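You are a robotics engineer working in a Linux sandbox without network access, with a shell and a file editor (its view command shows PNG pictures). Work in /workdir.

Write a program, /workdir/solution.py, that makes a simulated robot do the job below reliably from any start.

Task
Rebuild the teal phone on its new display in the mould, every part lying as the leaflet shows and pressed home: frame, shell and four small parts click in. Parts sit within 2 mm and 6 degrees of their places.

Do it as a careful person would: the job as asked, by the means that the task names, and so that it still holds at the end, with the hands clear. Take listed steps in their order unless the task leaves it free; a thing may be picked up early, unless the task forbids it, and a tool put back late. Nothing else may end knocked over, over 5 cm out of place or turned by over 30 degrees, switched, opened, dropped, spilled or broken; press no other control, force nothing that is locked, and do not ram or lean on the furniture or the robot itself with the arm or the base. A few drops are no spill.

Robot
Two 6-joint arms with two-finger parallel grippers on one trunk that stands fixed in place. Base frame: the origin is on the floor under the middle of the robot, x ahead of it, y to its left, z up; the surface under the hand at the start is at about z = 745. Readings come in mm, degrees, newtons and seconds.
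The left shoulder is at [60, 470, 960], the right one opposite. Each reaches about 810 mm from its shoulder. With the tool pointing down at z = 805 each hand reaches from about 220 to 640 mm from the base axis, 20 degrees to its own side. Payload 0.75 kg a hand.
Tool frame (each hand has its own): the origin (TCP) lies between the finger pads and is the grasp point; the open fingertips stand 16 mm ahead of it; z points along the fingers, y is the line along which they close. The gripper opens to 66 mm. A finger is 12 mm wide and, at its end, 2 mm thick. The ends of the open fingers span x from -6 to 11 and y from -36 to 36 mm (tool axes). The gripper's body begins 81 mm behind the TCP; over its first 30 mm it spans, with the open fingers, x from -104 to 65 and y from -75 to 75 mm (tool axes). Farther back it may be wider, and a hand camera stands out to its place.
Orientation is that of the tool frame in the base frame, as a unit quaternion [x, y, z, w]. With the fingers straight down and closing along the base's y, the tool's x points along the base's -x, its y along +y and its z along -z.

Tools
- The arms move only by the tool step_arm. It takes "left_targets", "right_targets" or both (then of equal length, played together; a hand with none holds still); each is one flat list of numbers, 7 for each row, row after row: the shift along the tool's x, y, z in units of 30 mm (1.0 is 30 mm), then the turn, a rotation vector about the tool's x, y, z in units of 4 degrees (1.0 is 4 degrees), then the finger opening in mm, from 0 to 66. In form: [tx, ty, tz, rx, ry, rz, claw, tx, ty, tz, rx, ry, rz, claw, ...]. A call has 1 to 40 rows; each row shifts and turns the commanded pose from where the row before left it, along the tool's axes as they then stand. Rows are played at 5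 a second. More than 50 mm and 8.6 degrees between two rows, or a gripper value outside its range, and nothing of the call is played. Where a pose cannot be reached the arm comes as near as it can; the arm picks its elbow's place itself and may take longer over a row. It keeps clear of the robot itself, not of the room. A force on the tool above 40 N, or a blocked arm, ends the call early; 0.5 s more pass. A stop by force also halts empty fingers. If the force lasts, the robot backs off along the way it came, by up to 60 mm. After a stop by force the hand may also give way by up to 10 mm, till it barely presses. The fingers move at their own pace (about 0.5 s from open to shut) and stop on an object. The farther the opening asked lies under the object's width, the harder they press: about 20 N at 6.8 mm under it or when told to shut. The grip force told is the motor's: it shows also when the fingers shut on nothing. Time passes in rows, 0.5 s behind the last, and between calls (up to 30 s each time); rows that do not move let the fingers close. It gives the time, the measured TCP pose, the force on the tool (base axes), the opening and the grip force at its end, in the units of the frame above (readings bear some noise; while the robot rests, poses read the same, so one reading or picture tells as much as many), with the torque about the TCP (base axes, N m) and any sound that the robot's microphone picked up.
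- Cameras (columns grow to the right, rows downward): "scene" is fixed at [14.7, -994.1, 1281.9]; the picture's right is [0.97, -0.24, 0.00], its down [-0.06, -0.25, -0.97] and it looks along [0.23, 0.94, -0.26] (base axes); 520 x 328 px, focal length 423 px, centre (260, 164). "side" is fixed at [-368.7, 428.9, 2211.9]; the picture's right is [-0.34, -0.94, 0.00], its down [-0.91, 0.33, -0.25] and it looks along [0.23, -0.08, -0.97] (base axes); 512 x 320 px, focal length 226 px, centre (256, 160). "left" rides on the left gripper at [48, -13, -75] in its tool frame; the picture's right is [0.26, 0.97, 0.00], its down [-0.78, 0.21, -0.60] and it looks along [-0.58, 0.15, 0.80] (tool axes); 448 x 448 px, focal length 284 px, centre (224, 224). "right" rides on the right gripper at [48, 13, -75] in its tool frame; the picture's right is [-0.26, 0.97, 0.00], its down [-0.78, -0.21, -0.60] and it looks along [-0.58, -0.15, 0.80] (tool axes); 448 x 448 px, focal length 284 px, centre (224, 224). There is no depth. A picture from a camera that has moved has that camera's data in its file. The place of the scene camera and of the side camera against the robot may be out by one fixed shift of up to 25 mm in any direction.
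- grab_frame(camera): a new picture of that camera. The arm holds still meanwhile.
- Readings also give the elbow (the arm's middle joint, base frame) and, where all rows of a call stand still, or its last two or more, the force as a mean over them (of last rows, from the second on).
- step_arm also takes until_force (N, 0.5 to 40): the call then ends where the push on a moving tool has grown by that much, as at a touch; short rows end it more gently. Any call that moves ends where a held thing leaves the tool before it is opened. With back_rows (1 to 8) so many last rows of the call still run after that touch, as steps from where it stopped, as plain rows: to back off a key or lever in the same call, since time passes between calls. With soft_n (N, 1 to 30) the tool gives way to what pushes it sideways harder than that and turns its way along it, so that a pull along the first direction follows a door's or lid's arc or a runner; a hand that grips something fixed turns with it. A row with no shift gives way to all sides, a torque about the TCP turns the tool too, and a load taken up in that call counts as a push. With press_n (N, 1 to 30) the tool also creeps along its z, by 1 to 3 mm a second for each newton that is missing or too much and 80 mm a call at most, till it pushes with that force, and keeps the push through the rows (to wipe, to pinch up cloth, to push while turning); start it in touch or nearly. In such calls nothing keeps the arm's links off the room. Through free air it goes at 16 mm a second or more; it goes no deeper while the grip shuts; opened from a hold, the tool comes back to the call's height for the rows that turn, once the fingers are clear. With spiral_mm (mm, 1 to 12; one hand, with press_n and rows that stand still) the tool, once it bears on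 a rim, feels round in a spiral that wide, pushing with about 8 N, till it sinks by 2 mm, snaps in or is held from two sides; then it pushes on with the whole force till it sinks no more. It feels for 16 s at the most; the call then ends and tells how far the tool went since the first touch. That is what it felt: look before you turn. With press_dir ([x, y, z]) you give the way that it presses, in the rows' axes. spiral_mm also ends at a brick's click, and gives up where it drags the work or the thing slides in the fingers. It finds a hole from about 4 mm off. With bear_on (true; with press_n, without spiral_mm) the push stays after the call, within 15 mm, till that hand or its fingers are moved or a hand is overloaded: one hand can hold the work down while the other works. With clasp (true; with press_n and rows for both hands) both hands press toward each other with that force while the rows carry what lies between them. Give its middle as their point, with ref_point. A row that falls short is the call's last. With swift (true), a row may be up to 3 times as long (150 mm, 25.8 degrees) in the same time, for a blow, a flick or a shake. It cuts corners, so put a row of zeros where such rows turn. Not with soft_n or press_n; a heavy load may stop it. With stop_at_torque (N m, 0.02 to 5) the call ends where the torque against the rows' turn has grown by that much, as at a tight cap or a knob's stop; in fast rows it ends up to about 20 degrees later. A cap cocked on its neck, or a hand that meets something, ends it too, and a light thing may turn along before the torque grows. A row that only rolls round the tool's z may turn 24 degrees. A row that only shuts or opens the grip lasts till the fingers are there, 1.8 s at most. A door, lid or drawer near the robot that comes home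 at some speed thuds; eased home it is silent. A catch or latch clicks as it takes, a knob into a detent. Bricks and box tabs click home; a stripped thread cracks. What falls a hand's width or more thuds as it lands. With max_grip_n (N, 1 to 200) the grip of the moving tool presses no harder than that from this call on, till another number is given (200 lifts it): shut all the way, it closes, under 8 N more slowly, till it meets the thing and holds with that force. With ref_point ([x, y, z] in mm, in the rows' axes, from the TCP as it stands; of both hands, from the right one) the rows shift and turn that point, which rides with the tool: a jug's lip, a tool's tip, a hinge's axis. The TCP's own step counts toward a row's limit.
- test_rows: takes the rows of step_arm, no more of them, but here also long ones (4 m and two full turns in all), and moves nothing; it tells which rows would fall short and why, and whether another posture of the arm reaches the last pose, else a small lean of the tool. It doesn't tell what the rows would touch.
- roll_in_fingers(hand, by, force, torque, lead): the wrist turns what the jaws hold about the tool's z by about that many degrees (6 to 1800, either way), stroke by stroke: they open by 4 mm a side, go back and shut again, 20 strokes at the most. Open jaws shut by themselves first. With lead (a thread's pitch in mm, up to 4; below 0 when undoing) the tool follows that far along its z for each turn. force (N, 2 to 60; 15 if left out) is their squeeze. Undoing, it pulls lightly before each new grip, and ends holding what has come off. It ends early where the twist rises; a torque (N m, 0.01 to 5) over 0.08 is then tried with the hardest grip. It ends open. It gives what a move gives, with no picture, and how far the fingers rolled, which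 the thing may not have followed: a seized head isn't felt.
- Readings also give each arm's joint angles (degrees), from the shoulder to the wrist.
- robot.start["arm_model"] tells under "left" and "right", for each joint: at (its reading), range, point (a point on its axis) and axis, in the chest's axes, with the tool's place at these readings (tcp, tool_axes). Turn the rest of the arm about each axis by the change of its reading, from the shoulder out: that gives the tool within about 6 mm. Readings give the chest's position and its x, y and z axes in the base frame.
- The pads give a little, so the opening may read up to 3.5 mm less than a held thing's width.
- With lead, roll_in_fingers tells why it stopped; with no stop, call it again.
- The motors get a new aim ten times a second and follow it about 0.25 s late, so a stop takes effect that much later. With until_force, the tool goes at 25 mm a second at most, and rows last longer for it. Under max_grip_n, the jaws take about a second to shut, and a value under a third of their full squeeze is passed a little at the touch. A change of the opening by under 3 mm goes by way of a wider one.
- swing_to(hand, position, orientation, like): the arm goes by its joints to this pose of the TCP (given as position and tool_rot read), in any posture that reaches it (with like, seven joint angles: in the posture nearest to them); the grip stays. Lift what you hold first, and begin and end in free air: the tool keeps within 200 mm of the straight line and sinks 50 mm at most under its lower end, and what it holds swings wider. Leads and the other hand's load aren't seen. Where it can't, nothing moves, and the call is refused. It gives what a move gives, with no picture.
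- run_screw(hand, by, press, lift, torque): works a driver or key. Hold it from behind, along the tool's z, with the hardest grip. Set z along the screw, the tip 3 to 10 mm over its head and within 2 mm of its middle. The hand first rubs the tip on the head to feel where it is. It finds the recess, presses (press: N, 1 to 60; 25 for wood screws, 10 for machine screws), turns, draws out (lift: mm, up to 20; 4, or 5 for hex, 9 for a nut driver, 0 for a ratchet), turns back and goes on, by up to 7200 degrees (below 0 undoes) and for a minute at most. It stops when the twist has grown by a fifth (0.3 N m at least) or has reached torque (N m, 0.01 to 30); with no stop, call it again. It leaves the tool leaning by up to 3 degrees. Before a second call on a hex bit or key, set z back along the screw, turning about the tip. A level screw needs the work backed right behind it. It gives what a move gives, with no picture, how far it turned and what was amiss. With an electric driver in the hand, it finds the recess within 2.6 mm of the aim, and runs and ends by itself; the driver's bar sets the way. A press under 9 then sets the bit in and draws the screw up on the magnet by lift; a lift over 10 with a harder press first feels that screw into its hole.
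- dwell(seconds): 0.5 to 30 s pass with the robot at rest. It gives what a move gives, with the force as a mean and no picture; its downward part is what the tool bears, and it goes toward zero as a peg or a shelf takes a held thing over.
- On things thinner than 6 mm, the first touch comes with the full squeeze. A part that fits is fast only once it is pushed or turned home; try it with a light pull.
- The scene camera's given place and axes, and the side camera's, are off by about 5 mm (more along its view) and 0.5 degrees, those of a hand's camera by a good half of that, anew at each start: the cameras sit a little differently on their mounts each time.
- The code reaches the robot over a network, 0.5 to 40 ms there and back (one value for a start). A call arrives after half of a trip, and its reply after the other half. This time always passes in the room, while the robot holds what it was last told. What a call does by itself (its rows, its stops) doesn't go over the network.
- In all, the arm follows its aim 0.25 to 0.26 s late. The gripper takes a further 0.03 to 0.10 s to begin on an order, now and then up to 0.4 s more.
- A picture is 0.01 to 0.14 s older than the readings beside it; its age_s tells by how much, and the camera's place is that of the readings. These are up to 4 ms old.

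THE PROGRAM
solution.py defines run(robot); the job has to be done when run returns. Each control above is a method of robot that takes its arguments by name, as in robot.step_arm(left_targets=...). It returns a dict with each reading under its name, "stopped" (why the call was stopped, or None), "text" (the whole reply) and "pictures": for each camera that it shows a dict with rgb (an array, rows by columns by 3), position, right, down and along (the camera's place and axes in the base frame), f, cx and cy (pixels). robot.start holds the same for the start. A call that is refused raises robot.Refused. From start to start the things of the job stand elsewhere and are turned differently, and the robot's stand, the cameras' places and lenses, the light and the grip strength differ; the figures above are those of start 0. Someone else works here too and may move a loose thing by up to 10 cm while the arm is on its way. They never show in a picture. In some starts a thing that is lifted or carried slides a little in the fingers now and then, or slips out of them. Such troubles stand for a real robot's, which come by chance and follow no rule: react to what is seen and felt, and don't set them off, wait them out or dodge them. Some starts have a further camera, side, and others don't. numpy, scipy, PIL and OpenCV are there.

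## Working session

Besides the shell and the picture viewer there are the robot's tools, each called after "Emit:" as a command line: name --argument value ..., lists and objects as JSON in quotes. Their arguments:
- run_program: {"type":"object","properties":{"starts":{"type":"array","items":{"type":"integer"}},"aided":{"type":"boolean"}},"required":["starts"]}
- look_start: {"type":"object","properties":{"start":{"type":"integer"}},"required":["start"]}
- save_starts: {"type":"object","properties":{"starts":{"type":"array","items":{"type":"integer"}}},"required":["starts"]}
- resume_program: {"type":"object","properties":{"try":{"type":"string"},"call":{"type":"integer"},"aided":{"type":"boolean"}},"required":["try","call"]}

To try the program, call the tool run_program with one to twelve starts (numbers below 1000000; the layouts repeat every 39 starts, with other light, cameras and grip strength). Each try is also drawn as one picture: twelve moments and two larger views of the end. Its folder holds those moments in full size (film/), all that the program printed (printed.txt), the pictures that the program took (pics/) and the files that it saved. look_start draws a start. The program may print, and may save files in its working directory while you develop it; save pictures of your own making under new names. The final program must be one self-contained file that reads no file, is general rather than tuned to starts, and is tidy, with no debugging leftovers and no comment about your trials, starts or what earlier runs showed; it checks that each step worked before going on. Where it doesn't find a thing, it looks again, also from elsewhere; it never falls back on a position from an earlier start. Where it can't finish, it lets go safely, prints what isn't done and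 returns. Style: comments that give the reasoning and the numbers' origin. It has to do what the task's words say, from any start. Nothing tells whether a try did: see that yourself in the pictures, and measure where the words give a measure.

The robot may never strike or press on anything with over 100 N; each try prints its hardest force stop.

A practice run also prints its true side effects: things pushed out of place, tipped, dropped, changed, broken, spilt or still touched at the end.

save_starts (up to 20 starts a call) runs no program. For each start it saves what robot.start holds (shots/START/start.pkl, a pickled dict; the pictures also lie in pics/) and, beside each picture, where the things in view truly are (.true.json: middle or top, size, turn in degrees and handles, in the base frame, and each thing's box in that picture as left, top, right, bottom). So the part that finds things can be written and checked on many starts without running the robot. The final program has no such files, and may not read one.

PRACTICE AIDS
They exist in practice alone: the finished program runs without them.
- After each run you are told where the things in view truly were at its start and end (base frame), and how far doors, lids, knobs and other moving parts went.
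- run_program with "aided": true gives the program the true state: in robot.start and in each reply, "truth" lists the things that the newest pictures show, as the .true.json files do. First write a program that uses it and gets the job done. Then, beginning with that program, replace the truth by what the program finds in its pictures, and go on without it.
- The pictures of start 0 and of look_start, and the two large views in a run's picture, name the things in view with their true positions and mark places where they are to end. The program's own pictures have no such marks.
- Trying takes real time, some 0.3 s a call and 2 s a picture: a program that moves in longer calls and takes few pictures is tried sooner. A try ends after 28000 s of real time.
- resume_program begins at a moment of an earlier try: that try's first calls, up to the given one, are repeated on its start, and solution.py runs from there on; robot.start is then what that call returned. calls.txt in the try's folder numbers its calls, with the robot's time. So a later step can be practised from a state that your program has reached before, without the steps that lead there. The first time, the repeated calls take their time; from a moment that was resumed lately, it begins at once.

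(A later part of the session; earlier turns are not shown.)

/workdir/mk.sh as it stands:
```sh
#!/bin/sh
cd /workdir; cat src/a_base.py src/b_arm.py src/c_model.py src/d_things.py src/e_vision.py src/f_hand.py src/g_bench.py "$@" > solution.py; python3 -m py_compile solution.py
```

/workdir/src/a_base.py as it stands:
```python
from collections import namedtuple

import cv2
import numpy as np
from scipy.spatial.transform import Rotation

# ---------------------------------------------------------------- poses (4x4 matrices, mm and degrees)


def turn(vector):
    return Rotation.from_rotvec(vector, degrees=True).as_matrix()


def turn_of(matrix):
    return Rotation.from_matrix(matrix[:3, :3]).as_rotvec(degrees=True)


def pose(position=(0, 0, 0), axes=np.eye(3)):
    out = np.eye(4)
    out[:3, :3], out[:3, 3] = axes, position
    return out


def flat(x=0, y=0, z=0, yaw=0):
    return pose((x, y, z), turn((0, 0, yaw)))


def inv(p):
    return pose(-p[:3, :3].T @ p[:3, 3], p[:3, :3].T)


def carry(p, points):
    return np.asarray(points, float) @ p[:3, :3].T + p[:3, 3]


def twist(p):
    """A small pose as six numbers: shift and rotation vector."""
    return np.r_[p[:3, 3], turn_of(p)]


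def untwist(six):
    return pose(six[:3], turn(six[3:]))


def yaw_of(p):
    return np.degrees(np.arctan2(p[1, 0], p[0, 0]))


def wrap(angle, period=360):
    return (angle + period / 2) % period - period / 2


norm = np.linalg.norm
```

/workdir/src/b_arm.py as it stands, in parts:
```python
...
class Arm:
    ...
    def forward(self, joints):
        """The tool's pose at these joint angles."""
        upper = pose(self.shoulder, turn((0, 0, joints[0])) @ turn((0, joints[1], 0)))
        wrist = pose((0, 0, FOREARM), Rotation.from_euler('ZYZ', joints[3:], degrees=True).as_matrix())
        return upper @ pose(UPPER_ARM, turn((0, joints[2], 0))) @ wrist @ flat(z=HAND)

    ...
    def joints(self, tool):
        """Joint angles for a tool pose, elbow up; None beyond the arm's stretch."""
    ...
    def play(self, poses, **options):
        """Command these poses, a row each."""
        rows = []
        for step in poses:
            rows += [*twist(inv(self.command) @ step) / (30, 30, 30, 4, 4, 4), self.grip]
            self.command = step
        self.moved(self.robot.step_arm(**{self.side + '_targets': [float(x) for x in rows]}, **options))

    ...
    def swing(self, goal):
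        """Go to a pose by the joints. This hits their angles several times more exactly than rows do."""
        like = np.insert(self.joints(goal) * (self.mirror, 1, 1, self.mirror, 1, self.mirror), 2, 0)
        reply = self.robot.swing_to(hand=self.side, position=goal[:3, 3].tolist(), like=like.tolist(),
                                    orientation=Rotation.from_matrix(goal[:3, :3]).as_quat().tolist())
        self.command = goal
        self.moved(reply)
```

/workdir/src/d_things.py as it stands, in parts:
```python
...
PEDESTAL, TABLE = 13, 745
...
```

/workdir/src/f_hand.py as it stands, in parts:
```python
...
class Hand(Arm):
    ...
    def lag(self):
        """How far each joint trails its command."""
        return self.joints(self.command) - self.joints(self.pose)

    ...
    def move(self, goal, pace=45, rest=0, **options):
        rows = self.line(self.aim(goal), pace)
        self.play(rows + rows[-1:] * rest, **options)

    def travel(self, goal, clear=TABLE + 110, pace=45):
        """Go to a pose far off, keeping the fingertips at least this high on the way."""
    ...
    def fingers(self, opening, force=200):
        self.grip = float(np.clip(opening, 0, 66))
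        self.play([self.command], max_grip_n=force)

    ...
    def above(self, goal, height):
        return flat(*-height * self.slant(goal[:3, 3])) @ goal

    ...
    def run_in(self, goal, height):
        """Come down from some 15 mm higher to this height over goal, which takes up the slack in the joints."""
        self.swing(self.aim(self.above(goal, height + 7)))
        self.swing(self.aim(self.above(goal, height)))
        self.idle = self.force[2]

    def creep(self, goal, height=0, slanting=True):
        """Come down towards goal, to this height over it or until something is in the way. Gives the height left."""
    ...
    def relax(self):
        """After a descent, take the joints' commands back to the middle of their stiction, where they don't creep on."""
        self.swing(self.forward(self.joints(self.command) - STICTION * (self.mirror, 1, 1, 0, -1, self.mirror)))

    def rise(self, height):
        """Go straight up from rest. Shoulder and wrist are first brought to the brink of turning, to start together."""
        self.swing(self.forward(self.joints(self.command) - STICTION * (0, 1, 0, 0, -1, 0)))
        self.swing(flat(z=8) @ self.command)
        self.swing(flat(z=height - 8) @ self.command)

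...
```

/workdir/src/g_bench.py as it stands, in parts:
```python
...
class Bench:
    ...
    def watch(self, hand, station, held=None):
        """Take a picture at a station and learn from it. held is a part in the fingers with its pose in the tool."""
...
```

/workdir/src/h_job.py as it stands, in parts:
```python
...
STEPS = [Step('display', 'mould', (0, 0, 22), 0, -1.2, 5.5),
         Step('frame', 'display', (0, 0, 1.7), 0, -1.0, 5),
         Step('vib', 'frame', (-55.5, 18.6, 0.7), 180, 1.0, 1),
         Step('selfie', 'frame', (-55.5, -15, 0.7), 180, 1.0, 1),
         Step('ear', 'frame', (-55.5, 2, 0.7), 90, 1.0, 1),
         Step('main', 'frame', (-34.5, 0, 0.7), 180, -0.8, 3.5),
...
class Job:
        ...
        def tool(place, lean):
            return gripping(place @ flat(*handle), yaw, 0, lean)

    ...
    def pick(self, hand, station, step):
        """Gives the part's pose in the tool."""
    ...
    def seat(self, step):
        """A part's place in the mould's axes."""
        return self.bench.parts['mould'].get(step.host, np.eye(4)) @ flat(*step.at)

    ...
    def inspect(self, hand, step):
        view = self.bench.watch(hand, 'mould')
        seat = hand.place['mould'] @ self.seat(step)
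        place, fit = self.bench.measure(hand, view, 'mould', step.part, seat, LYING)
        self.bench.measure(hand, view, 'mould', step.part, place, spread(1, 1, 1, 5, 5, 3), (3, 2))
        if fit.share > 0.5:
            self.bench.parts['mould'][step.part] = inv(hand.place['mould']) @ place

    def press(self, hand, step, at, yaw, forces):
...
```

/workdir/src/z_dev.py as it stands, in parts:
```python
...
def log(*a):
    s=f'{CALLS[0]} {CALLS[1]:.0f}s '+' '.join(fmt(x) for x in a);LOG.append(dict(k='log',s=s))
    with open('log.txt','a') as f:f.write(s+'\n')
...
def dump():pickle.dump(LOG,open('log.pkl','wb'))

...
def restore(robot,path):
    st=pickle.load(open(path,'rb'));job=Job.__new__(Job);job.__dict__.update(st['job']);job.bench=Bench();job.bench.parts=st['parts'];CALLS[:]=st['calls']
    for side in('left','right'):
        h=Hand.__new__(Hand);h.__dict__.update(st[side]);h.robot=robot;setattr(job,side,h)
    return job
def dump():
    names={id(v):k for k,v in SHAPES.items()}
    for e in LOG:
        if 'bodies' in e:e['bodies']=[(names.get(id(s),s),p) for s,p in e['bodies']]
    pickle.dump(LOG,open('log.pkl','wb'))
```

```bash
cd /workdir; cat src/h_job.py src/z_dev.py x3.py; cat sh.py ph.py dev.py
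```

```text
# ---------------------------------------------------------------- the job

# host: what a part lies on, and at: where on it. yaw: 0 or 180 grips across the part's width, 90 along its length.
# depth: how far the fingertips stay over its underside. lead: the height over its place at which it meets its guides.
Step = namedtuple('Step', 'part host at yaw depth lead')
STEPS = [Step('display', 'mould', (0, 0, 22), 0, -1.2, 5.5),
         Step('frame', 'display', (0, 0, 1.7), 0, -1.0, 5),
         Step('vib', 'frame', (-55.5, 18.6, 0.7), 180, 1.0, 1),
         Step('selfie', 'frame', (-55.5, -15, 0.7), 180, 1.0, 1),
         Step('ear', 'frame', (-55.5, 2, 0.7), 90, 1.0, 1),
         Step('main', 'frame', (-34.5, 0, 0.7), 180, -0.8, 3.5),
         Step('shield', 'main', (-3.1, -9, 0.7), 180, 0.3, 1.3),
         Step('cam', 'main', (-5.1, 14, 0.7), 90, 0.8, 0.7),
         Step('charge', 'frame', (49.2, 2, 0.7), 0, -0.8, 3.5),
         Step('speaker', 'frame', (49.5, -18.4, 0.7), 90, 1.3, 1),
         Step('jack', 'frame', (52, 20, 0.7), 0, 1.3, 1),
         Step('batt', 'frame', (8.5, 0, 0.7), 0, 1.5, 1),
         Step('shell', 'frame', (0, 0, 0.7), 0, 2, 4),
         Step('glass', 'shell', (-39.5, 14, 6.7), 180, 0.6, 0.5)]
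WORK = dict(mould=flat(285, -45, TABLE, -90), modules=flat(440, -280, TABLE, -90))
LYING = spread(1.5, 1.5, 0.02, 0.02, 0.02, 5)


def gripping(place, yaw, height=0, lean=0):
    """The tool's pose with its fingertips at this height over a place."""
    return place @ flat(z=height, yaw=yaw) @ pose(axes=turn((0, lean, 0)) @ DOWN) @ pose(-TIP)


def width(step):
    return SHAPES[step.part][0].plan[2 if step.yaw % 180 else 3]


class Job:
    def __init__(self, robot):
        self.bench, self.left, self.right = Bench(), Hand(robot, 'left'), Hand(robot, 'right')

    def park(self, hand):
        hand.travel(pose((330, -420 * hand.mirror, 950), DOWN))

    def prepare(self):
        for hand in (self.left, self.right):
            hand.swing(pose((350, -400 * hand.mirror, 950), DOWN))
            views = []
            for opening in (40, 66):
                hand.fingers(opening)
                views.append(hand.look())
            log('cal', hand.calibrate(views), hand.mount[:3, 3])
        self.bench.locate(self.left, 'panels', [(500, 340)])
        self.bench.locate(self.left, 'mould', [(530, 120)])
        self.park(self.left)
        self.bench.locate(self.right, 'modules', [(500, -130)])
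        self.home = dict(panels=self.left.place['panels'], mould=self.left.place['mould'], modules=self.right.place['modules'])
        self.slide(self.right, 'modules', WORK['modules'], (48, -52, 4.5), 90)
        self.park(self.right)
        self.slide(self.left, 'mould', WORK['mould'], (-20, 0, 16.5), 0, 44)

    def slide(self, hand, station, goal, handle, yaw, span=0):
        """Slide a station over the table: by the fingertips' friction on it, or gripping something span wide."""
        def tool(place, lean):
            return gripping(place @ flat(*handle), yaw, 0, lean)

        start = hand.place[station]
        goal = flat(*goal[:2, 3], start[2, 3], yaw_of(goal))
        lean = max(range(-40, 41, 5), key=lambda a: min(30, *(hand.spare(tool(p, a)) for p in (start, goal))) - abs(a) / 10)
        hand.fingers(min(span + 14, 66) if span else 30)
        hand.travel(hand.above(tool(start, lean), 40))
        self.bench.watch(hand, station)
        start = hand.place[station]
        hand.run_in(tool(start, lean), 20)
        left = hand.creep(tool(start, lean), 0 if span else -3)
        hand.relax()
        lag = hand.lag()
        if span:
            hand.fingers(0, 200)
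        log('slide', station, lean, left, hand.opening)
        hand.play([hand.command] * 2, press_n=4)
        end = tool(goal, lean)
        for _ in range(5):
            if norm((end - hand.tool)[:2, 3]) < 4:
                break
            hand.move(flat(z=hand.tool[2, 3] - end[2, 3]) @ end, 10, press_n=4)
            log('slid', twist(inv(end) @ hand.tool), hand.force, hand.opening, hand.lag() - lag)
        hand.play(hand.line(hand.forward(hand.joints(hand.pose) + lag), 5))
        if span:
            hand.fingers(min(span + 14, 66))
        hand.shift((0, 0, 60), 15)
        hand.fingers(66)
        self.bench.locate(hand, station, [goal[:2, 3]])
        log('now', station, hand.place[station][:3, 3], yaw_of(hand.place[station]), hand.bias)

    def pick(self, hand, station, step):
        """Gives the part's pose in the tool."""
        bench, part = self.bench, step.part
        lying = bench.parts[station]

        def goal():
            return gripping(hand.place[station] @ lying[part], step.yaw, step.depth)

        def check():
            view = bench.watch(hand, station)
            place, fit = bench.measure(hand, view, station, part, hand.place[station] @ lying[part], LYING)
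            lying[part] = inv(hand.place[station]) @ place

        hand.grip = min(66, width(step) + 12)
        hand.travel(hand.above(goal(), 32), TABLE + 45)
        check()
        hand.run_in(goal(), 14)
        check()
        hand.creep(goal())
        hand.relax()
        log('at part', part, twist(inv(goal()) @ hand.tool))
        hand.fingers(0, 8)
        check()
        held, before = inv(hand.tool) @ hand.place[station] @ lying.pop(part), hand.tip
        log('gripped', hand.opening - width(step), twist(inv(gripping(np.eye(4), step.yaw, step.depth)) @ inv(held)))
        hand.span = hand.opening
        hand.rise(30)
        log('risen', hand.tip - before)
        return held

    def seat(self, step):
        """A part's place in the mould's axes."""
        return self.bench.parts['mould'].get(step.host, np.eye(4)) @ flat(*step.at)

    def put(self, hand, step, held):
        bench, part = self.bench, step.part

        def goal(height=0):
            return flat(z=height) @ hand.place['mould'] @ self.seat(step) @ inv(held)

        def check():
            view = bench.watch(hand, 'mould', (part, held))
            axes = pose(axes=(inv(held) @ pose(axes=DOWN))[:3, :3])
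            change = np.kron(np.eye(2), axes[:3, :3])
            place, fit = bench.measure(hand, view, 'mould', part, hand.tool @ held, change @ spread(0.7, 0.3, 0.2, 0.3, 2, 1) @ change.T)
            return inv(hand.tool) @ place

        def off():
            return twist(inv(hand.place['mould'] @ self.seat(step)) @ hand.tool @ held)

        hand.travel(hand.above(goal(step.lead), 32), TABLE + 45, 25)
        log('carried', hand.opening - width(step))
        held = check()
        hand.run_in(goal(step.lead), 14)
        held = check()
        hand.creep(goal(step.lead))
        log('at lead', part, off())
        hand.creep(goal(), -3, False)
        log('down', off(), hand.force, hand.idle)
        hand.push(3)
        log('pushed', off(), hand.force)
        hand.push(-6)
        hand.relax()
        log('relaxed', off(), hand.force)
        check()
        hand.span = None
        hand.fingers(max(hand.opening + 3.2, width(step) + (3 if width(step) < 50 else 7)))
        log('let go', off())
        bench.parts['mould'][part] = self.seat(step)
        before = hand.tip
        hand.rise(25)
        log('risen', hand.tip - before)
        hand.fingers(66)
        self.inspect(hand, step)

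    def preview(self, hand, step):
        hand.travel(hand.above(gripping(hand.place['mould'] @ self.seat(step), step.yaw), 60), TABLE + 80)
        self.bench.watch(hand, 'mould')

    def inspect(self, hand, step):
        view = self.bench.watch(hand, 'mould')
        seat = hand.place['mould'] @ self.seat(step)
        place, fit = self.bench.measure(hand, view, 'mould', step.part, seat, LYING)
        self.bench.measure(hand, view, 'mould', step.part, place, spread(1, 1, 1, 5, 5, 3), (3, 2))
        if fit.share > 0.5:
            self.bench.parts['mould'][step.part] = inv(hand.place['mould']) @ place

    def press(self, hand, step, at, yaw, forces):
        top = max(slab.z1 for slab in SHAPES[step.part] if np.all(np.abs(np.subtract(slab.plan[:2], at)) < np.divide(slab.plan[2:4], 2) + 2.5))

        def goal():
            return gripping(hand.place['mould'] @ self.bench.parts['mould'][step.part] @ flat(*at), yaw, top)

        hand.grip = 0
        hand.move(hand.above(goal(), 28), 15, max_grip_n=8)
        hand.run_in(goal(), 10)
        hand.creep(goal(), -3)
        log('touch', step.part, at, twist(inv(goal()) @ hand.tool), hand.force)
        done = 0
        for force in forces:
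            hand.push(force - done)
            done = force
            log('  press', force, twist(inv(goal()) @ hand.tool), hand.force)
        hand.push(-done - 3)
        hand.relax()
        log('  eased', twist(inv(goal()) @ hand.tool), hand.force)
        hand.rise(25)
import pickle,time
LOG=[];HANDS={}
def fmt(a):
    if isinstance(a,np.ndarray):return '['+' '.join(f'{x:.2f}' if abs(x)<10 else f'{x:.1f}' for x in a.ravel())+']'
    return f'{a:.2f}' if isinstance(a,(float,np.floating)) else str(a)
CALLS=[0,0.]
def log(*a):
    s=f'{CALLS[0]} {CALLS[1]:.0f}s '+' '.join(fmt(x) for x in a);LOG.append(dict(k='log',s=s))
    with open('log.txt','a') as f:f.write(s+'\n')
_note=Arm.note
def note(self,reply):
    _note(self,reply)
    if reply is self.robot.start and not hasattr(self,'command'):return
    CALLS[0]+=1;CALLS[1]=reply['t']
    extra=[l for l in reply['text'].split('\n') if not l.startswith(('t:','picture','left_','right_','chest ','left joints','right joints'))]
    if extra or reply.get('stopped'):log('TEXT',extra,reply.get('stopped'))
    LOG.append(dict(k='arm',n=CALLS[0],t=reply['t'],h=self.side,pose=self.pose,tool=self.tool,cmd=self.command,F=self.force,M=np.array(reply[self.side+'_torque']),q=reply[self.side+'_joint angles'],op=self.opening,grip=self.grip,ff=reply[self.side+'_finger_force']))
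Arm.note=note
_look=Hand.look
def look(self):
    v=_look(self);CALLS[0]+=1
    v.entry=dict(k='pic',n=CALLS[0],h=self.side,pic=dict(rgb=np.rint(v.image**2-12).astype(np.uint8),f=v.focal,cx=224,cy=224,position=v.told[:3,3],right=v.told[:3,0],down=v.told[:3,1],along=v.told[:3,2]),cam=v.camera,hidden=np.packbits(v.hidden),tool=self.tool,pose=self.pose,mount=self.mount,op=self.opening,tag='')
    LOG.append(v.entry);return v
Hand.look=look
def dump():pickle.dump(LOG,open('log.pkl','wb'))

def save(job,name):
    rb=job.left.robot;st={}
    for h in(job.left,job.right):st[h.side]={k:v for k,v in h.__dict__.items() if k!='robot'}
    st['job']={k:v for k,v in job.__dict__.items() if k not in('left','right','bench')};st['parts']=job.bench.parts;st['calls']=list(CALLS)
    pickle.dump(st,open(f'state_{name}.pkl','wb'));log('SAVED',name)
def restore(robot,path):
    st=pickle.load(open(path,'rb'));job=Job.__new__(Job);job.__dict__.update(st['job']);job.bench=Bench();job.bench.parts=st['parts'];CALLS[:]=st['calls']
    for side in('left','right'):
        h=Hand.__new__(Hand);h.__dict__.update(st[side]);h.robot=robot;setattr(job,side,h)
    return job
def dump():
    names={id(v):k for k,v in SHAPES.items()}
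    for e in LOG:
        if 'bodies' in e:e['bodies']=[(names.get(id(s),s),p) for s,p in e['bodies']]
    pickle.dump(LOG,open('log.pkl','wb'))
def run(robot):
  try:
    J=Job(robot);J.prepare();save(J,'prepared')
    for step in STEPS[:2]:
        if step.part=='display':J.preview(J.left,step)
        held=J.pick(J.left,'panels',step);J.put(J.left,step,held);save(J,step.part)
    J.park(J.left);J.bench.locate(J.right,'mould',[WORK['mould'][:2,3]]);save(J,'right')
    for step in STEPS[2:-2]:
        held=J.pick(J.right,'modules',step);J.put(J.right,step,held)
        J.press(J.right,step,(0,0),step.yaw,(4,8,12));J.right.fingers(66);J.inspect(J.right,step);save(J,step.part)
  except Trouble as e:log('TROUBLE',repr(e))
  finally:dump()
# usage: sh.py run scale cols crop(x0,y0,x1,y1|-) overlay(0/1) calls...   (negative = from the end)
from dev import *
def load(run):return pickle.load(open(f'runs/{run}/log.pkl','rb'))
def viewof(e):
    v=View(e['pic'],e['cam']);v.hidden=np.unpackbits(e['hidden']).reshape(448,448);return v
def bod(e):return [(SHAPES[s] if isinstance(s,str) else s,p) for s,p in e['bodies']]
if __name__=='__main__':
    P=[e for e in load(sys.argv[1]) if e['k']=='pic'];sc=float(sys.argv[2]);cr=[0,0,448,448] if sys.argv[4]=='-' else [int(x) for x in sys.argv[4].split(',')]
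    ims=[]
    for a in sys.argv[6:]:
        a=int(a);e=P[a] if a<0 else min(P,key=lambda e:abs(e['n']-a));v=viewof(e)
        im=overlay(v,bod(e),sc=sc) if sys.argv[5]=='1' and 'bodies' in e else cv2.resize(rgb(v.image),None,fx=sc,fy=sc,interpolation=cv2.INTER_CUBIC if sc>=1 else cv2.INTER_AREA)
        ims.append(label(im[int(cr[1]*sc):int(cr[3]*sc),int(cr[0]*sc):int(cr[2]*sc)].copy(),str(e['n'])))
    mont(ims,int(sys.argv[3]))
# ph.py run scale cols x0,x1,y0,y1 z calls... : pictures rectified onto the plane z of the station's frame (grid each 10 mm as ticks)
from sh import *
def rect(e,box,z,sc):
    v=viewof(e);x0,x1,y0,y1=box
    X,Y=np.meshgrid(np.arange(x0,x1,1/sc),np.arange(y1,y0,-1/sc));P=np.stack([X,Y,np.full(X.shape,z)],-1)
    im=cv2.remap(e['pic']['rgb'][...,::-1].copy(),v.project(P).astype(np.float32),None,cv2.INTER_CUBIC)
    im=np.clip(255*(im/255.)**.7,0,255).astype(np.uint8)
    for x in range(int(np.ceil(x0/5)*5),int(x1),5):
        u=int((x-x0)*sc);cv2.line(im,(u,im.shape[0]),(u,im.shape[0]-(10 if x%10==0 else 5)),(0,255,255),1)
        if x%10==0:cv2.putText(im,str(x),(u-10,im.shape[0]-12),0,.35,(0,255,255),1)
    for y in range(int(np.ceil(y0/5)*5),int(y1),5):
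        w=int((y1-y)*sc);cv2.line(im,(0,w),(10 if y%10==0 else 5,w),(0,255,255),1)
        if y%10==0:cv2.putText(im,str(y),(11,w+4),0,.35,(0,255,255),1)
    return im
if __name__=='__main__':
    P=[e for e in load(sys.argv[1]) if e['k']=='pic'];box=[float(x) for x in sys.argv[4].split(',')]
    mont([label(rect(e,box,float(sys.argv[5]),float(sys.argv[2])),'   '+str(e['n'])) for a in sys.argv[6:] for e in[min(P,key=lambda e:abs(e['n']-int(a)))]],int(sys.argv[3]))
import pickle,json,sys,time,glob,os
for f in ['a_base','b_arm','c_model','d_things','e_vision','f_hand','g_bench']: exec(open(f'/workdir/src/{f}.py').read())
PL={'vib':(-78,-78),'ear':(-32,-78),'selfie':(14,-78),'jack':(66,-78),'glass':(80,-22),'speaker':(28,-22),'shield':(-26,-22),'cam':(-78,-22),'main':(-72,56),'charge':(-16,56),'batt':(58,56)}
PP={'display':(0,-90),'frame':(0,0),'shell':(0,90)}
def group(n):
    if n=='mould': return [(SHAPES[n],np.eye(4))]
    return [(SHAPES[n],np.eye(4))]+[(SHAPES[k],flat(*xy,13)) for k,xy in (PL if n=='modules' else PP).items()]
def rough_hide(v,h):
    P=np.array([[[0,135],[140,128],[140,168],[10,448],[0,448]],[[312,172],[292,204],[335,448],[448,448],[448,240]]])
    if h=='right':P[...,0]=447-P[...,0]
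    cv2.fillPoly(v.hidden,[P[0]],1);cv2.fillPoly(v.hidden,[P[1]],1);v.hidden=cv2.dilate(v.hidden,np.ones((9,9)))
def rgb(im): return np.clip(im**2-12,0,255).astype(np.uint8)[...,::-1].copy()
def overlay(v,bodies,wanted=None,sc=2,ground=GREEN):
    im=cv2.resize(rgb(v.image),None,fx=sc,fy=sc,interpolation=cv2.INTER_CUBIC)
    e=Edges(v,bodies,range(len(bodies)) if wanted is None else wanted,2,ground)
    if len(e.points):
        f,w=e.match(np.zeros(len(e.points)),.7)
        for p,k in zip(e.pixels,w):
            cv2.circle(im,tuple(np.rint(((p+.5)*sc-.5)*16).astype(int)),12,(0,255,0) if k>.15 else (0,0,255),-1,cv2.LINE_AA,4)
    return im
def mont(ims,cols,out='/workdir/v/a.png'):
    h=max(i.shape[0] for i in ims);w=max(i.shape[1] for i in ims)
    M=np.zeros(((len(ims)+cols-1)//cols*h,cols*w,3),np.uint8)
    for k,i in enumerate(ims):
        r,c=divmod(k,cols);M[r*h:r*h+i.shape[0],c*w:c*w+i.shape[1]]=i
    cv2.imwrite(out,M)
def label(im,t): cv2.putText(im,t,(3,13),0,.45,(0,255,255),1);return im
np.set_printoptions(suppress=True,precision=2,linewidth=160)
```

```bash
cd /workdir; ls runs | tail -8; ls runs/023_start2 | head -30; cat runs/023_start2/log.txt | grep -v "^[0-9]* [0-9]*s fix" | cut -c1-170 | head -170
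```

```text
019_start2
020_start2
021_start2
022_start0
022_start12
022_start2
023_start0
023_start2
calls.txt
film
film.png
log.pkl
log.txt
pics
printed.txt
solution.py
state_display.pkl
state_ear.pkl
state_frame.pkl
state_main.pkl
state_prepared.pkl
state_right.pkl
state_selfie.pkl
state_shield.pkl
state_vib.pkl
5 3s cal 0.98 [50.3 -14.7 -79.4]
10 7s cal 0.92 [48.2 13.8 -73.1]
12 9s sight panels 0.66 [491.0 352.0 745.0] -92.00
16 14s sight mould 0.75 [515.0 111.0 745.0] -84.00
21 20s sight modules 0.70 [512.0 -163.0 745.0] -84.00
34 32s slide modules 0 0.47 30.10
36 37s slid [-7.59 9.08 -0.94 -0.69 -1.41 -0.85] [5.60 4.90 8.10] 29.70 [-0.81 -0.55 1.18 -0.16 1.36 0.16]
37 38s slid [-0.57 -0.78 -0.54 0.07 -0.01 -0.16] [6.80 4.30 5.80] 29.30 [-0.70 -0.65 1.24 -0.04 1.37 0.34]
42 43s sight modules 0.74 [440.0 -280.0 745.0] -92.00
44 45s now modules [440.2 -280.2 745.3] -88.69 [0.00 0.01 -0.05 -0.28 1.68 -3.32]
58 60s slide mould 0 -0.29 43.70
60 67s slid [11.8 30.8 -1.79 -1.27 -0.66 -1.84] [1.50 12.3 7.10] 43.70 [-3.14 0.18 -0.36 -0.80 1.32 -0.95]
61 68s slid [4.52 13.3 -1.65 -0.39 0.13 -2.21] [3.10 10.0 4.70] 43.80 [-4.45 -0.13 0.24 -1.24 1.08 0.12]
62 69s slid [-5.90 -9.22 -1.67 -0.10 -0.09 0.07] [9.90 -3.60 9.00] 43.70 [-3.30 -0.41 0.80 -1.30 0.92 1.23]
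63 70s slid [-5.68 -9.17 -1.53 0.06 -0.42 0.16] [9.10 -9.40 5.70] 43.70 [-2.26 -0.48 0.90 -1.06 1.24 2.02]
64 71s slid [-4.65 -10.2 -1.30 0.57 -0.27 1.21] [1.80 1.70 3.00] 43.70 [-1.32 -0.52 0.95 -0.38 1.26 1.47]
70 77s sight mould 0.79 [279.0 -54.0 745.0] -92.00
72 79s now mould [274.4 -47.7 745.4] -90.83 [0.00 -0.27 0.73 2.21 0.28 7.28]
72 79s SAVED prepared
76 84s measure display 0.89 304 [0.03 -0.00 0.00 0.00 -0.00 -0.01]
79 86s measure display 0.86 306 [0.03 0.00 0.00 0.00 -0.00 -0.01]
87 92s at part display [-0.44 -0.59 0.17 -1.06 -0.13 0.22]
89 93s measure display 0.79 278 [-0.02 0.00 0.01 0.00 0.00 -0.01]
89 93s gripped -0.10 [0.06 -0.38 0.34 -1.11 0.08 0.16]
92 96s risen [-2.21 0.50 27.4]
93 100s carried -0.10
94 100s measure display 0.93 327 [-0.14 0.00 -0.03 -0.19 0.13 0.01]
97 102s measure display 0.94 328 [0.02 0.01 0.03 -0.25 0.01 -0.02]
105 108s at lead display [-0.42 -0.48 4.16 -0.34 0.19 0.26]
108 111s down [0.38 0.06 1.04 -0.08 -0.20 0.15] [0.60 0.00 5.10] -0.40
109 111s pushed [0.43 0.11 0.29 -0.15 -0.45 0.14] [0.20 0.90 7.90]
111 113s relaxed [0.48 0.27 1.14 -0.08 -0.20 -0.01] [-0.50 0.00 -0.40]
112 113s measure display 0.95 331 [-0.28 -0.05 0.63 0.06 0.35 -0.14]
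113 114s let go [1.01 0.69 1.01 -0.24 -0.43 0.11]
116 116s risen [0.02 0.55 19.1]
118 117s measure display 0.83 304 [0.32 0.04 0.02 0.01 -0.00 0.04]
118 117s measure display 0.86 315 [-0.43 -0.05 0.27 0.41 -0.20 0.00]
118 117s SAVED display
120 121s measure frame 0.94 351 [-0.00 -0.03 -0.01 -0.00 0.00 -0.03]
123 123s measure frame 0.89 347 [-0.00 -0.01 -0.01 -0.00 0.00 -0.01]
130 128s at part frame [0.38 -0.82 0.70 -0.17 -0.04 0.12]
132 129s measure frame 0.90 352 [0.01 -0.00 0.00 0.00 -0.00 -0.01]
132 129s gripped -0.80 [0.57 -0.22 0.63 -0.27 0.04 0.30]
135 132s risen [-1.92 0.34 24.6]
136 137s carried -0.80
137 137s measure frame 0.86 334 [-0.04 -0.01 0.08 -0.07 -0.10 0.00]
140 139s measure frame 0.86 329 [0.02 0.01 -0.05 -0.14 -0.14 -0.02]
144 142s at lead frame [-0.79 -0.34 4.60 0.36 -0.06 0.01]
146 143s down [0.38 0.08 2.78 0.45 -0.30 -0.00] [-1.20 3.60 7.40] 1.80
147 144s pushed [0.48 0.08 2.58 0.45 -0.30 -0.00] [0.30 -2.00 11.4]
149 146s relaxed [1.12 1.07 4.76 0.46 -0.46 0.00] [-5.50 12.6 0.60]
150 146s measure frame 0.85 329 [-0.01 -0.02 0.03 0.11 -0.12 -0.07]
151 147s let go [1.31 1.52 4.50 0.35 -0.46 -0.14]
154 149s risen [-1.33 2.49 15.1]
156 150s measure frame 0.72 281 [-0.01 0.04 0.02 0.00 -0.00 0.05]
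156 150s measure frame 0.78 302 [-0.07 -0.05 0.58 -0.23 -0.14 -0.04]
156 150s SAVED frame
159 156s sight mould 0.78 [270.0 -51.0 745.0] -92.00
161 158s SAVED right
163 160s measure vib 1.00 40 [0.02 -0.03 -0.00 -0.00 -0.00 -0.00]
166 162s measure vib 0.97 37 [0.07 0.03 -0.00 -0.00 -0.00 -0.00]
173 167s at part vib [0.95 -0.59 0.16 0.25 0.26 0.12]
175 169s measure vib 0.89 16 [1.35 1.08 0.00 -0.00 0.00 0.00]
175 169s gripped -1.00 [-0.46 0.09 0.39 0.44 0.44 0.13]
178 171s risen [-1.52 -1.17 26.5]
179 174s carried -1.00
180 174s measure vib 0.68 13 [0.11 0.11 0.00 -0.01 0.03 0.00]
183 176s measure vib 0.79 15 [-0.06 -0.01 0.02 0.00 0.96 0.01]
189 180s at lead vib [-0.32 -0.08 0.85 0.04 0.95 -0.61]
190 181s down [-0.57 0.07 0.32 0.21 1.10 -0.60] [2.90 2.40 6.20] 2.50
191 182s pushed [-0.47 0.16 -0.08 0.22 1.10 -0.84] [1.40 3.10 9.40]
193 183s relaxed [-0.14 0.32 0.64 0.29 1.02 -0.36] [-1.80 -3.50 -1.30]
194 183s measure vib 1.00 16 [-0.03 0.03 0.03 0.01 1.63 0.01]
195 185s let go [-0.84 0.36 0.92 0.41 1.33 -0.66]
198 187s risen [-1.45 -1.71 19.3]
200 188s measure vib 0.85 34 [-0.34 0.07 0.00 0.00 0.00 -0.00]
200 188s measure vib 0.85 34 [-0.17 0.05 -0.07 0.48 2.49 0.00]
209 196s TEXT ['heard: snap'] None
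210 196s touch vib (0, 0) [-0.11 -0.68 1.35 0.30 -0.87 -0.20] [3.00 3.70 10.1]
211 197s   press 4 [-0.10 -0.70 1.35 0.46 -0.86 -0.04] [3.40 4.70 14.2]
212 198s   press 8 [-0.11 -0.60 1.36 0.55 -0.94 -0.04] [0.00 -0.70 14.8]
213 198s   press 12 [-0.10 -0.61 1.46 0.71 -0.93 -0.04] [3.40 6.60 20.0]
215 200s   eased [-0.31 -0.19 0.76 0.46 -1.02 -0.36] [0.80 3.30 -0.30]
220 203s measure vib 0.70 28 [-0.25 -0.41 0.00 0.00 0.00 0.00]
220 203s measure vib 0.70 28 [-0.23 0.05 0.14 0.63 4.72 0.02]
220 203s SAVED vib
222 206s measure selfie 0.84 36 [0.02 -0.06 -0.00 0.00 0.00 0.22]
225 208s measure selfie 0.78 31 [-0.01 -0.02 -0.00 -0.00 0.00 -0.23]
232 213s at part selfie [0.99 1.16 0.83 0.30 -0.15 -0.10]
234 214s measure selfie 0.55 11 [0.14 -0.23 -0.00 0.00 -0.00 0.48]
234 214s gripped -1.30 [0.14 0.26 0.53 0.38 -0.15 0.21]
237 217s risen [-1.32 -0.47 27.9]
238 221s carried -1.30
239 221s measure selfie 0.55 12 [0.09 -0.04 -0.04 -0.00 -0.62 -0.13]
242 222s measure selfie 0.68 15 [0.13 -0.08 0.01 0.00 0.24 -0.06]
247 226s at lead selfie [-0.26 0.09 1.22 -0.01 0.45 -0.37]
248 227s down [-0.59 0.26 1.01 -0.09 0.53 -0.36] [0.40 -0.40 7.60] 3.00
249 228s pushed [-0.69 0.35 1.01 -0.09 0.54 -0.45] [-0.20 0.10 13.4]
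251 229s relaxed [-0.89 0.26 1.51 -0.09 0.53 -0.20] [-1.60 -1.90 -0.20]
252 229s measure selfie 0.64 14 [-0.09 -0.10 -0.01 0.01 1.15 0.10]
253 230s let go [-0.81 0.28 1.41 -0.30 0.67 -0.20]
256 233s risen [-1.39 -1.99 19.1]
258 234s measure selfie 0.58 29 [-0.04 -0.97 -0.00 0.00 0.00 -2.20]
258 234s measure selfie 0.58 29 [-0.24 -0.05 0.13 -0.24 5.86 0.07]
265 240s touch selfie (0, 0) [-1.09 0.05 -0.07 0.27 -0.23 0.02] [2.00 6.30 9.30]
266 240s   press 4 [-1.00 0.06 -0.05 0.19 -0.47 0.10] [0.80 1.30 11.7]
267 241s   press 8 [-1.00 0.06 -0.04 0.27 -0.55 0.02] [2.50 5.50 16.0]
268 242s   press 12 [-0.99 0.16 -0.04 0.27 -0.55 0.02] [1.60 4.80 19.6]
270 243s   eased [-0.58 0.33 -0.34 0.35 -0.47 -0.14] [0.10 0.10 -0.70]
275 247s measure selfie 0.56 28 [0.11 -0.82 -0.00 0.00 0.00 -0.30]
275 247s measure selfie 0.60 30 [-0.19 0.01 -0.03 0.25 4.19 0.29]
275 247s SAVED selfie
277 250s measure ear 1.00 56 [-0.01 -0.03 -0.00 0.00 0.00 0.02]
280 252s measure ear 1.00 56 [0.00 0.07 -0.00 -0.00 0.00 -0.01]
288 258s at part ear [-0.10 -0.70 0.38 -0.15 -0.52 -0.43]
290 259s measure ear 0.40 6 [0.00 -0.45 -0.00 -0.00 0.00 -0.14]
290 259s gripped -0.20 [-0.47 -0.25 0.46 -0.37 -0.58 -0.49]
293 262s risen [-1.83 -1.51 27.4]
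294 265s carried -0.20
295 265s measure ear 0.47 7 [0.00 -0.02 -0.00 -0.04 0.00 -0.04]
298 267s measure ear 0.33 5 [0.00 -0.03 -0.01 -0.49 -0.00 0.01]
303 271s at lead ear [0.04 1.34 1.69 -0.77 0.14 -0.07]
303 271s down [0.04 1.34 1.69 -0.77 0.14 -0.07] [0.90 1.50 5.20] 1.60
304 271s pushed [-0.11 1.34 1.48 -0.76 0.26 -0.19] [0.90 1.90 6.60]
306 273s relaxed [0.12 1.34 1.79 -0.76 0.14 -0.30] [-1.10 -3.10 -0.70]
307 273s measure ear 0.73 11 [-0.00 -0.01 0.01 0.81 0.01 -0.06]
308 274s let go [0.17 0.77 2.09 -0.96 0.29 -0.45]
311 277s risen [-1.00 -1.03 21.2]
313 278s measure ear 0.82 46 [0.83 1.64 0.00 0.00 0.00 0.46]
313 278s measure ear 0.82 46 [-0.20 0.18 -0.05 2.24 3.44 0.36]
321 284s touch ear (0, 0) [-0.56 0.12 0.76 -0.03 -0.13 0.42] [1.20 1.50 6.70]
322 285s   press 4 [-0.55 -0.08 1.29 -0.37 -0.25 0.42] [1.90 3.20 13.0]
323 286s   press 8 [-0.55 -0.07 1.40 -0.49 -0.25 0.42] [2.10 5.70 16.2]
324 286s   press 12 [-0.46 -0.08 1.39 -0.37 -0.37 0.30] [1.10 3.00 19.6]
326 288s   eased [0.14 -0.38 0.87 -0.15 -0.13 0.19] [-1.20 -5.30 -0.30]
331 291s measure ear 0.70 39 [0.73 0.43 0.00 0.00 -0.00 -1.94]
331 291s measure ear 0.70 39 [0.10 0.10 -0.04 1.23 -1.42 -0.10]
331 291s SAVED ear
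333 295s measure main 0.82 291 [-0.01 0.00 -0.00 0.00 -0.00 -0.04]
336 297s measure main 0.88 313 [0.00 -0.01 0.00 0.00 0.00 -0.08]
343 302s at part main [-0.45 0.31 0.56 -0.43 -0.07 -0.22]
345 304s measure main 0.84 288 [-0.02 0.01 -0.00 -0.00 0.00 0.11]
345 304s gripped -0.80 [-0.39 -0.04 1.02 -0.26 -0.08 -0.27]
348 306s risen [-2.61 -1.34 24.0]
349 310s carried -0.80
350 310s measure main 0.85 291 [-0.05 0.02 -0.03 -0.04 -0.35 0.05]
353 311s measure main 0.84 286 [-0.00 0.01 -0.02 -0.08 0.65 -0.06]
359 316s at lead main [-0.30 0.61 3.93 -0.05 0.96 -0.17]
359 316s down [-0.30 0.61 3.93 -0.05 0.96 -0.17] [0.30 1.20 4.80] 1.60
360 317s pushed [-0.34 0.66 3.71 0.12 1.12 -0.17] [2.00 3.90 12.8]
362 318s relaxed [0.10 0.22 4.33 -0.05 0.96 -0.17] [-2.50 -2.80 -2.20]
363 318s measure main 0.86 295 [-0.00 -0.01 0.04 -0.03 -0.28 0.12]
364 319s let go [-0.26 -0.04 4.31 -0.02 1.01 -0.18]
367 321s risen [-1.16 -0.97 20.6]
369 322s measure main 0.95 340 [-0.04 0.03 0.01 0.00 0.00 0.18]
369 322s measure main 0.96 342 [0.24 -0.06 0.59 0.15 -0.16 -0.05]
375 328s touch main (0, 0) [-0.32 -1.14 -0.09 0.20 0.15 -0.10] [0.90 0.40 7.00]
376 328s   press 4 [-0.33 -1.14 0.03 0.28 -0.09 -0.10] [1.90 2.40 14.1]
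377 329s   press 8 [-0.23 -1.14 0.03 0.28 -0.09 -0.10] [0.60 0.70 15.7]
378 330s   press 12 [-0.33 -1.24 0.13 0.28 -0.09 -0.02] [2.20 3.80 20.2]
380 331s   eased [0.48 -0.65 -0.78 0.20 0.15 -0.10] [-1.80 -3.30 -0.10]
385 335s measure main 0.92 327 [-0.03 -0.05 0.01 0.00 0.00 0.00]
385 335s measure main 0.90 322 [0.21 -0.04 0.53 -0.05 -0.10 0.03]
385 335s SAVED main
387 337s measure shield 0.89 96 [0.01 -0.04 -0.00 0.00 0.00 -0.01]
390 339s measure shield 0.83 92 [0.02 -0.01 0.00 -0.00 0.00 0.01]
398 345s at part shield [0.19 0.25 0.37 0.66 -0.25 -0.04]
400 346s measure shield 0.72 66 [-0.18 0.96 0.00 0.00 0.00 1.34]
400 346s gripped 0.00 [-0.20 0.20 0.78 1.01 -0.71 0.96]
403 349s risen [-3.70 -2.65 25.9]
```

View /workdir/start0/pics/000_side.png

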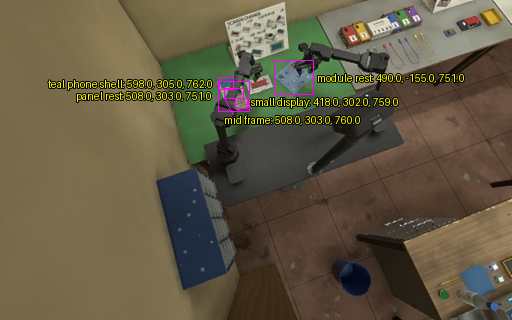

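```bash
cd /workdir; cat runs/023_start2/log.txt | grep -v "^[0-9]* [0-9]*s fix" | cut -c1-170 | tail -n +170; ls shots/0; python3 -c "
import json,glob
f=sorted(glob.glob('shots/0/**/*right*.true.json',recursive=True))[0];print(f);print(open(f).read()[:1500])"; head -5 runs/023_start2/calls.txt; tail -3 runs/023_start2/calls.txt | cut -c1-200
```

```text
403 349s risen [-3.70 -2.65 25.9]
404 352s carried 0.00
405 352s measure shield 0.63 57 [0.04 -0.01 0.09 0.11 0.15 -0.14]
408 354s measure shield 0.71 65 [0.05 -0.00 0.08 0.08 0.15 -0.18]
415 359s at lead shield [-0.68 0.89 1.64 -0.07 0.49 -0.24]
415 359s down [-0.68 0.89 1.64 -0.07 0.49 -0.24] [1.10 -0.40 5.90] 2.40
416 360s pushed [-1.10 0.31 0.72 0.02 0.57 -0.48] [1.60 -0.90 9.20]
418 362s relaxed [-0.01 0.03 1.87 0.01 0.24 -0.24] [-2.10 -4.10 -0.70]
419 362s measure shield 0.87 80 [-0.30 0.08 0.16 0.09 0.87 -0.07]
420 363s let go [-0.24 -0.14 1.82 0.21 0.39 -0.03]
423 365s risen [-1.29 -1.13 20.3]
425 366s measure shield 0.78 89 [-0.94 0.02 0.00 0.00 0.00 -0.26]
425 366s measure shield 0.98 112 [0.76 -0.19 1.91 0.43 0.66 -0.19]
432 372s TEXT ['heard: snap'] None
432 372s touch shield (0, 0) [-0.24 -1.48 0.01 0.27 -0.40 0.02] [1.80 3.60 10.8]
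433 373s TEXT ['heard: pop'] None
433 373s   press 4 [-0.15 -1.38 0.44 0.36 -0.80 0.18] [2.90 5.70 13.3]
434 374s   press 8 [0.04 -1.39 0.56 0.52 -0.96 0.02] [2.90 4.80 17.0]
435 374s   press 12 [0.24 -1.28 0.56 0.36 -0.97 -0.06] [1.00 -0.60 17.9]
436 375s TEXT ['heard: snap'] None
437 376s   eased [-0.63 -0.57 -0.96 0.27 -0.72 -0.14] [0.40 0.10 -0.10]
442 379s measure shield 0.97 111 [-0.37 -0.06 0.00 0.00 0.00 -0.57]
442 379s measure shield 1.00 114 [0.51 -0.14 1.31 -1.01 1.13 0.33]
442 379s SAVED shield
444 383s measure cam 0.88 78 [-0.07 -0.03 -0.00 -0.00 0.00 0.80]
447 384s measure cam 0.90 80 [-0.06 0.01 -0.00 -0.00 0.00 -1.43]
453 389s at part cam [0.64 -0.23 0.21 -0.09 -0.04 -1.55]
455 391s measure cam 0.63 32 [0.05 -0.01 -0.00 -0.00 -0.00 2.59]
455 391s gripped -0.90 [0.48 0.14 0.85 -0.02 -0.11 0.90]
458 393s risen [-1.32 -0.74 26.2]
459 396s carried -0.90
460 396s measure cam 0.57 29 [-0.06 -0.10 -0.03 -1.61 0.02 -0.03]
463 398s measure cam 0.88 45 [-0.01 -0.12 0.03 0.01 0.01 0.05]
469 402s at lead cam [0.03 0.68 1.48 0.27 -0.07 -0.51]
469 402s down [0.03 0.68 1.48 0.27 -0.07 -0.51] [-0.10 -1.60 6.40] 2.60
470 403s pushed [-0.13 0.97 1.26 0.27 0.16 -0.39] [-0.30 -2.00 12.6]
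472 405s relaxed [-0.19 1.05 1.65 0.50 0.04 -0.39] [-1.40 -2.50 0.10]
473 405s TROUBLE Trouble('the mould is not where it was')
pics
start.pkl
shots/0/pics/000_right.true.json
{"time_s": 0.0, "things": [{"name": "small display", "centre": [418.0, 302.0, 759.0], "size": [128.0, 59.0, 2.0], "yaw": -89.0, "tilt": 0, "foot_top_z": [758.0, 760.0]}, {"name": "earpiece", "centre": [405.0, -158.0, 760.0], "size": [7.0, 14.0, 4.0], "yaw": -66.0, "tilt": 0, "foot_top_z": [758.0, 762.0], "box": [209, 142, 221, 155]}, {"name": "selfie camera", "centre": [424.0, -200.0, 760.0], "size": [8.0, 8.0, 5.0], "yaw": -66.0, "tilt": 0, "foot_top_z": [758.0, 763.0], "box": [182, 167, 191, 176]}, {"name": "vibration motor", "centre": [387.0, -116.0, 760.0], "size": [9.0, 9.0, 4.0], "yaw": -66.0, "tilt": 0, "foot_top_z": [758.0, 762.0], "box": [242, 119, 250, 128]}, {"name": "main board", "centre": [511.0, -67.0, 759.0], "size": [28.0, 50.0, 2.0], "yaw": -66.0, "tilt": 0, "foot_top_z": [758.0, 760.0], "box": [284, 186, 321, 221]}, {"name": "charging board", "centre": [534.0, -118.0, 760.0], "size": [20.0, 22.0, 4.0], "yaw": -66.0, "tilt": 0, "foot_top_z": [758.0, 762.0], "box": [258, 217, 278, 234]}, {"name": "headphone jack", "centre": [445.0, -247.0, 760.0], "size": [14.0, 7.0, 4.0], "yaw": -66.0, "tilt": 0, "foot_top_z": [758.0, 762.0], "box": [152, 189, 164, 199]}, {"name": "slim battery", "centre": [564.0, -185.0, 760.0], "size": [53.0, 43.0, 5.0], "yaw": -66.0, "tilt": 0, "foot_top_z": [758.0, 763.0], "box": [205, 233, 250, 268]}, {"name": "mid frame", "centre": [508.0, 303.0, 760.0], "size": [128.0, 59.0, 5.0], "yaw": -89.0, "tilt": 0, "foot_top_z": [758.0, 763.0]},
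1 1.5 s swing_to
2 2.4 s step_arm
3 2.4 s grab_frame
4 3.3 s step_arm
5 3.3 s grab_frame
471 403.9 s swing_to
472 404.6 s swing_to
473 404.6 s grab_frame
```

```bash
cd /workdir; python3 ph.py 023_start2 6 1 -72,72,-36,36 24.5 156 385 && echo ok
```

```text
ok
```

View /workdir/v/a.png

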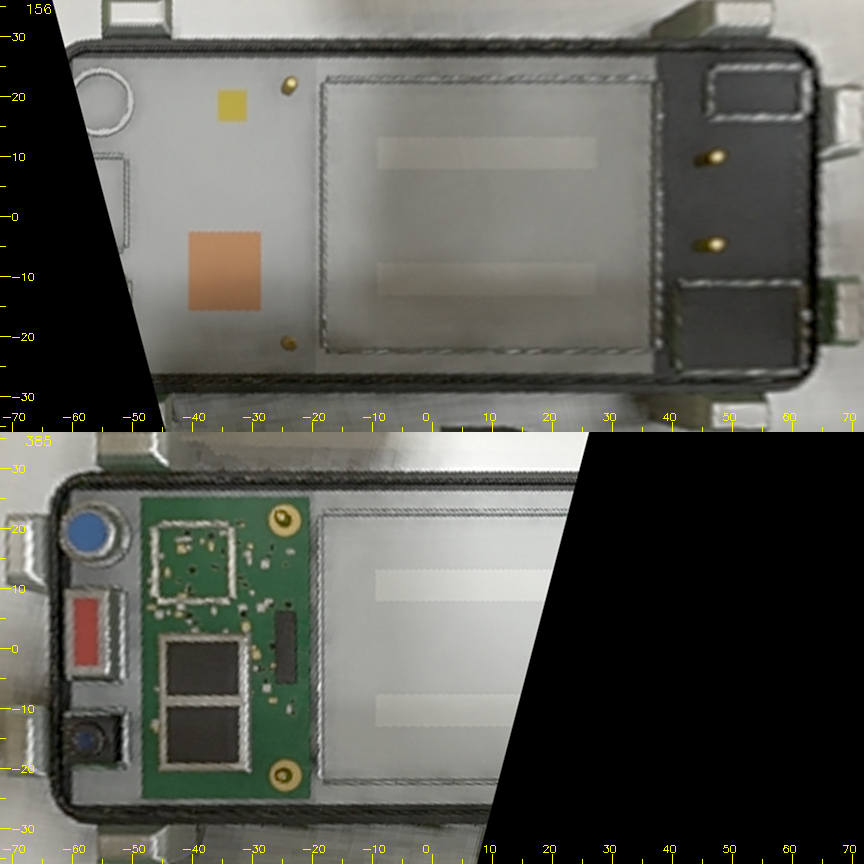

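```bash
cd /workdir; cat > x5.py <<'EOF'
def run(robot):
  try:
    J=restore(robot,'/workdir/runs/023_start2/state_right.pkl');H=J.right;B=J.bench
    J.press(H,STEPS[1],(0,0),0,(3,));H.fingers(66)
    for step in STEPS[2:5]:
        step=step._replace(depth=1.8)
        held=J.pick(H,'modules',step);part=step.part
        def goal(height=0,d=(0,0)): return flat(z=height)@H.place['mould']@J.seat(step)@flat(*d)@inv(held)
        def off(): return twist(inv(H.place['mould']@J.seat(step))@H.tool@held)
        H.travel(H.above(goal(1),32),TABLE+45,25)
        for d in ((1.3,0),(0,1.3),(-1,-1)):
            try:B.watch(H,'mould',(part,held))
            except Trouble:log('nowatch')
            H.run_in(goal(1,d),14)
            try:B.watch(H,'mould',(part,held))
            except Trouble:log('nowatch')
            H.creep(goal(1,d));H.creep(goal(0,d),-3,False);log('down',part,d,off(),H.force);lag=H.lag()
            try:H.play([H.command]*2,press_n=5,spiral_mm=2)
            except Slipped:raise
            except Trouble as e:log('stop',e)
            log('spiral',off(),H.force,H.opening)
            H.swing(H.forward(H.joints(H.pose)+lag));H.relax();log('relaxed',off(),H.force)
            try:B.watch(H,'mould',(part,held))
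            except Trouble:log('nowatch')
            if d!=(-1,-1):H.rise(25);H.move(H.above(goal(1),32),15,rest=1)
        H.span=None;H.fingers(H.opening+4);B.parts['mould'][part]=J.seat(step);H.rise(25);H.fingers(66);J.inspect(H,step)
  except Trouble as e:log('TROUBLE',repr(e))
  finally:dump()
EOF
./mk.sh src/h_job.py src/z_dev.py x5.py; sed -n 159,163p runs/023_start2/calls.txt
```

```text
159 156.3 s grab_frame
160 158.3 s step_arm
161 158.3 s grab_frame
162 160.1 s step_arm
163 160.1 s grab_frame
```

Emit:
resume_program --try "023_start2" --call 161

```text
start 2: the program ran to its end; ended at 284 s after 95 calls; force stops 0; side effects: none; picture: runs/024_start2/film.png
truly, at the start (base frame, mm): small display middle [404.0, 367.0, 759.0], turned -100.0 degrees; earpiece middle [425.0, -142.0, 760.0], turned -83.0 degrees; selfie camera middle [431.0, -187.0, 760.0], turned -83.0 degrees; vibration motor middle [420.0, -96.0, 760.0], turned -83.0 degrees; main board middle [554.0, -86.0, 759.0], turned -83.0 degrees; charging board middle [560.0, -141.0, 760.0], turned -83.0 degrees; headphone jack middle [437.0, -239.0, 760.0], turned -83.0 degrees; slim battery middle [569.0, -215.0, 760.0], turned -83.0 degrees; mid frame middle [493.0, 351.0, 760.0], turned -100.0 degrees; main camera middle [475.0, -89.0, 760.0], turned -83.0 degrees; shield lid middle [482.0, -141.0, 759.0], turned -83.0 degrees; loudspeaker middle [488.0, -194.0, 760.0], turned -83.0 degrees; teal phone shell middle [581.0, 334.0, 762.0], turned -100.0 degrees; module rest middle [507.0, -164.0, 751.0], turned -83.0 degrees; display mould middle [510.0, 105.0, 758.0], turned -90.0 degrees; panel rest middle [493.0, 351.0, 751.0], turned -100.0 degrees
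truly, at the end (base frame, mm): small display middle [256.0, -79.0, 772.0], turned -90.0 degrees; vibration motor middle [290.0, 1.0, 772.0], turned -94.0 degrees; main board middle [497.0, -204.0, 759.0], turned -88.0 degrees; charging board middle [499.0, -260.0, 760.0], turned -88.0 degrees; slim battery middle [502.0, -334.0, 760.0], turned -88.0 degrees; mid frame middle [271.0, -55.0, 774.0], turned -91.0 degrees; shield lid middle [421.0, -253.0, 759.0], turned -88.0 degrees; loudspeaker middle [423.0, -307.0, 760.0], turned -88.0 degrees; teal phone shell middle [581.0, 334.0, 762.0], turned -100.0 degrees; display mould middle [275.0, -53.0, 758.0], turned -89.0 degrees; panel rest middle [493.0, 351.0, 751.0], turned -100.0 degrees; module rest middle [444.0, -278.0, 751.0], turned -88.0 degrees
```

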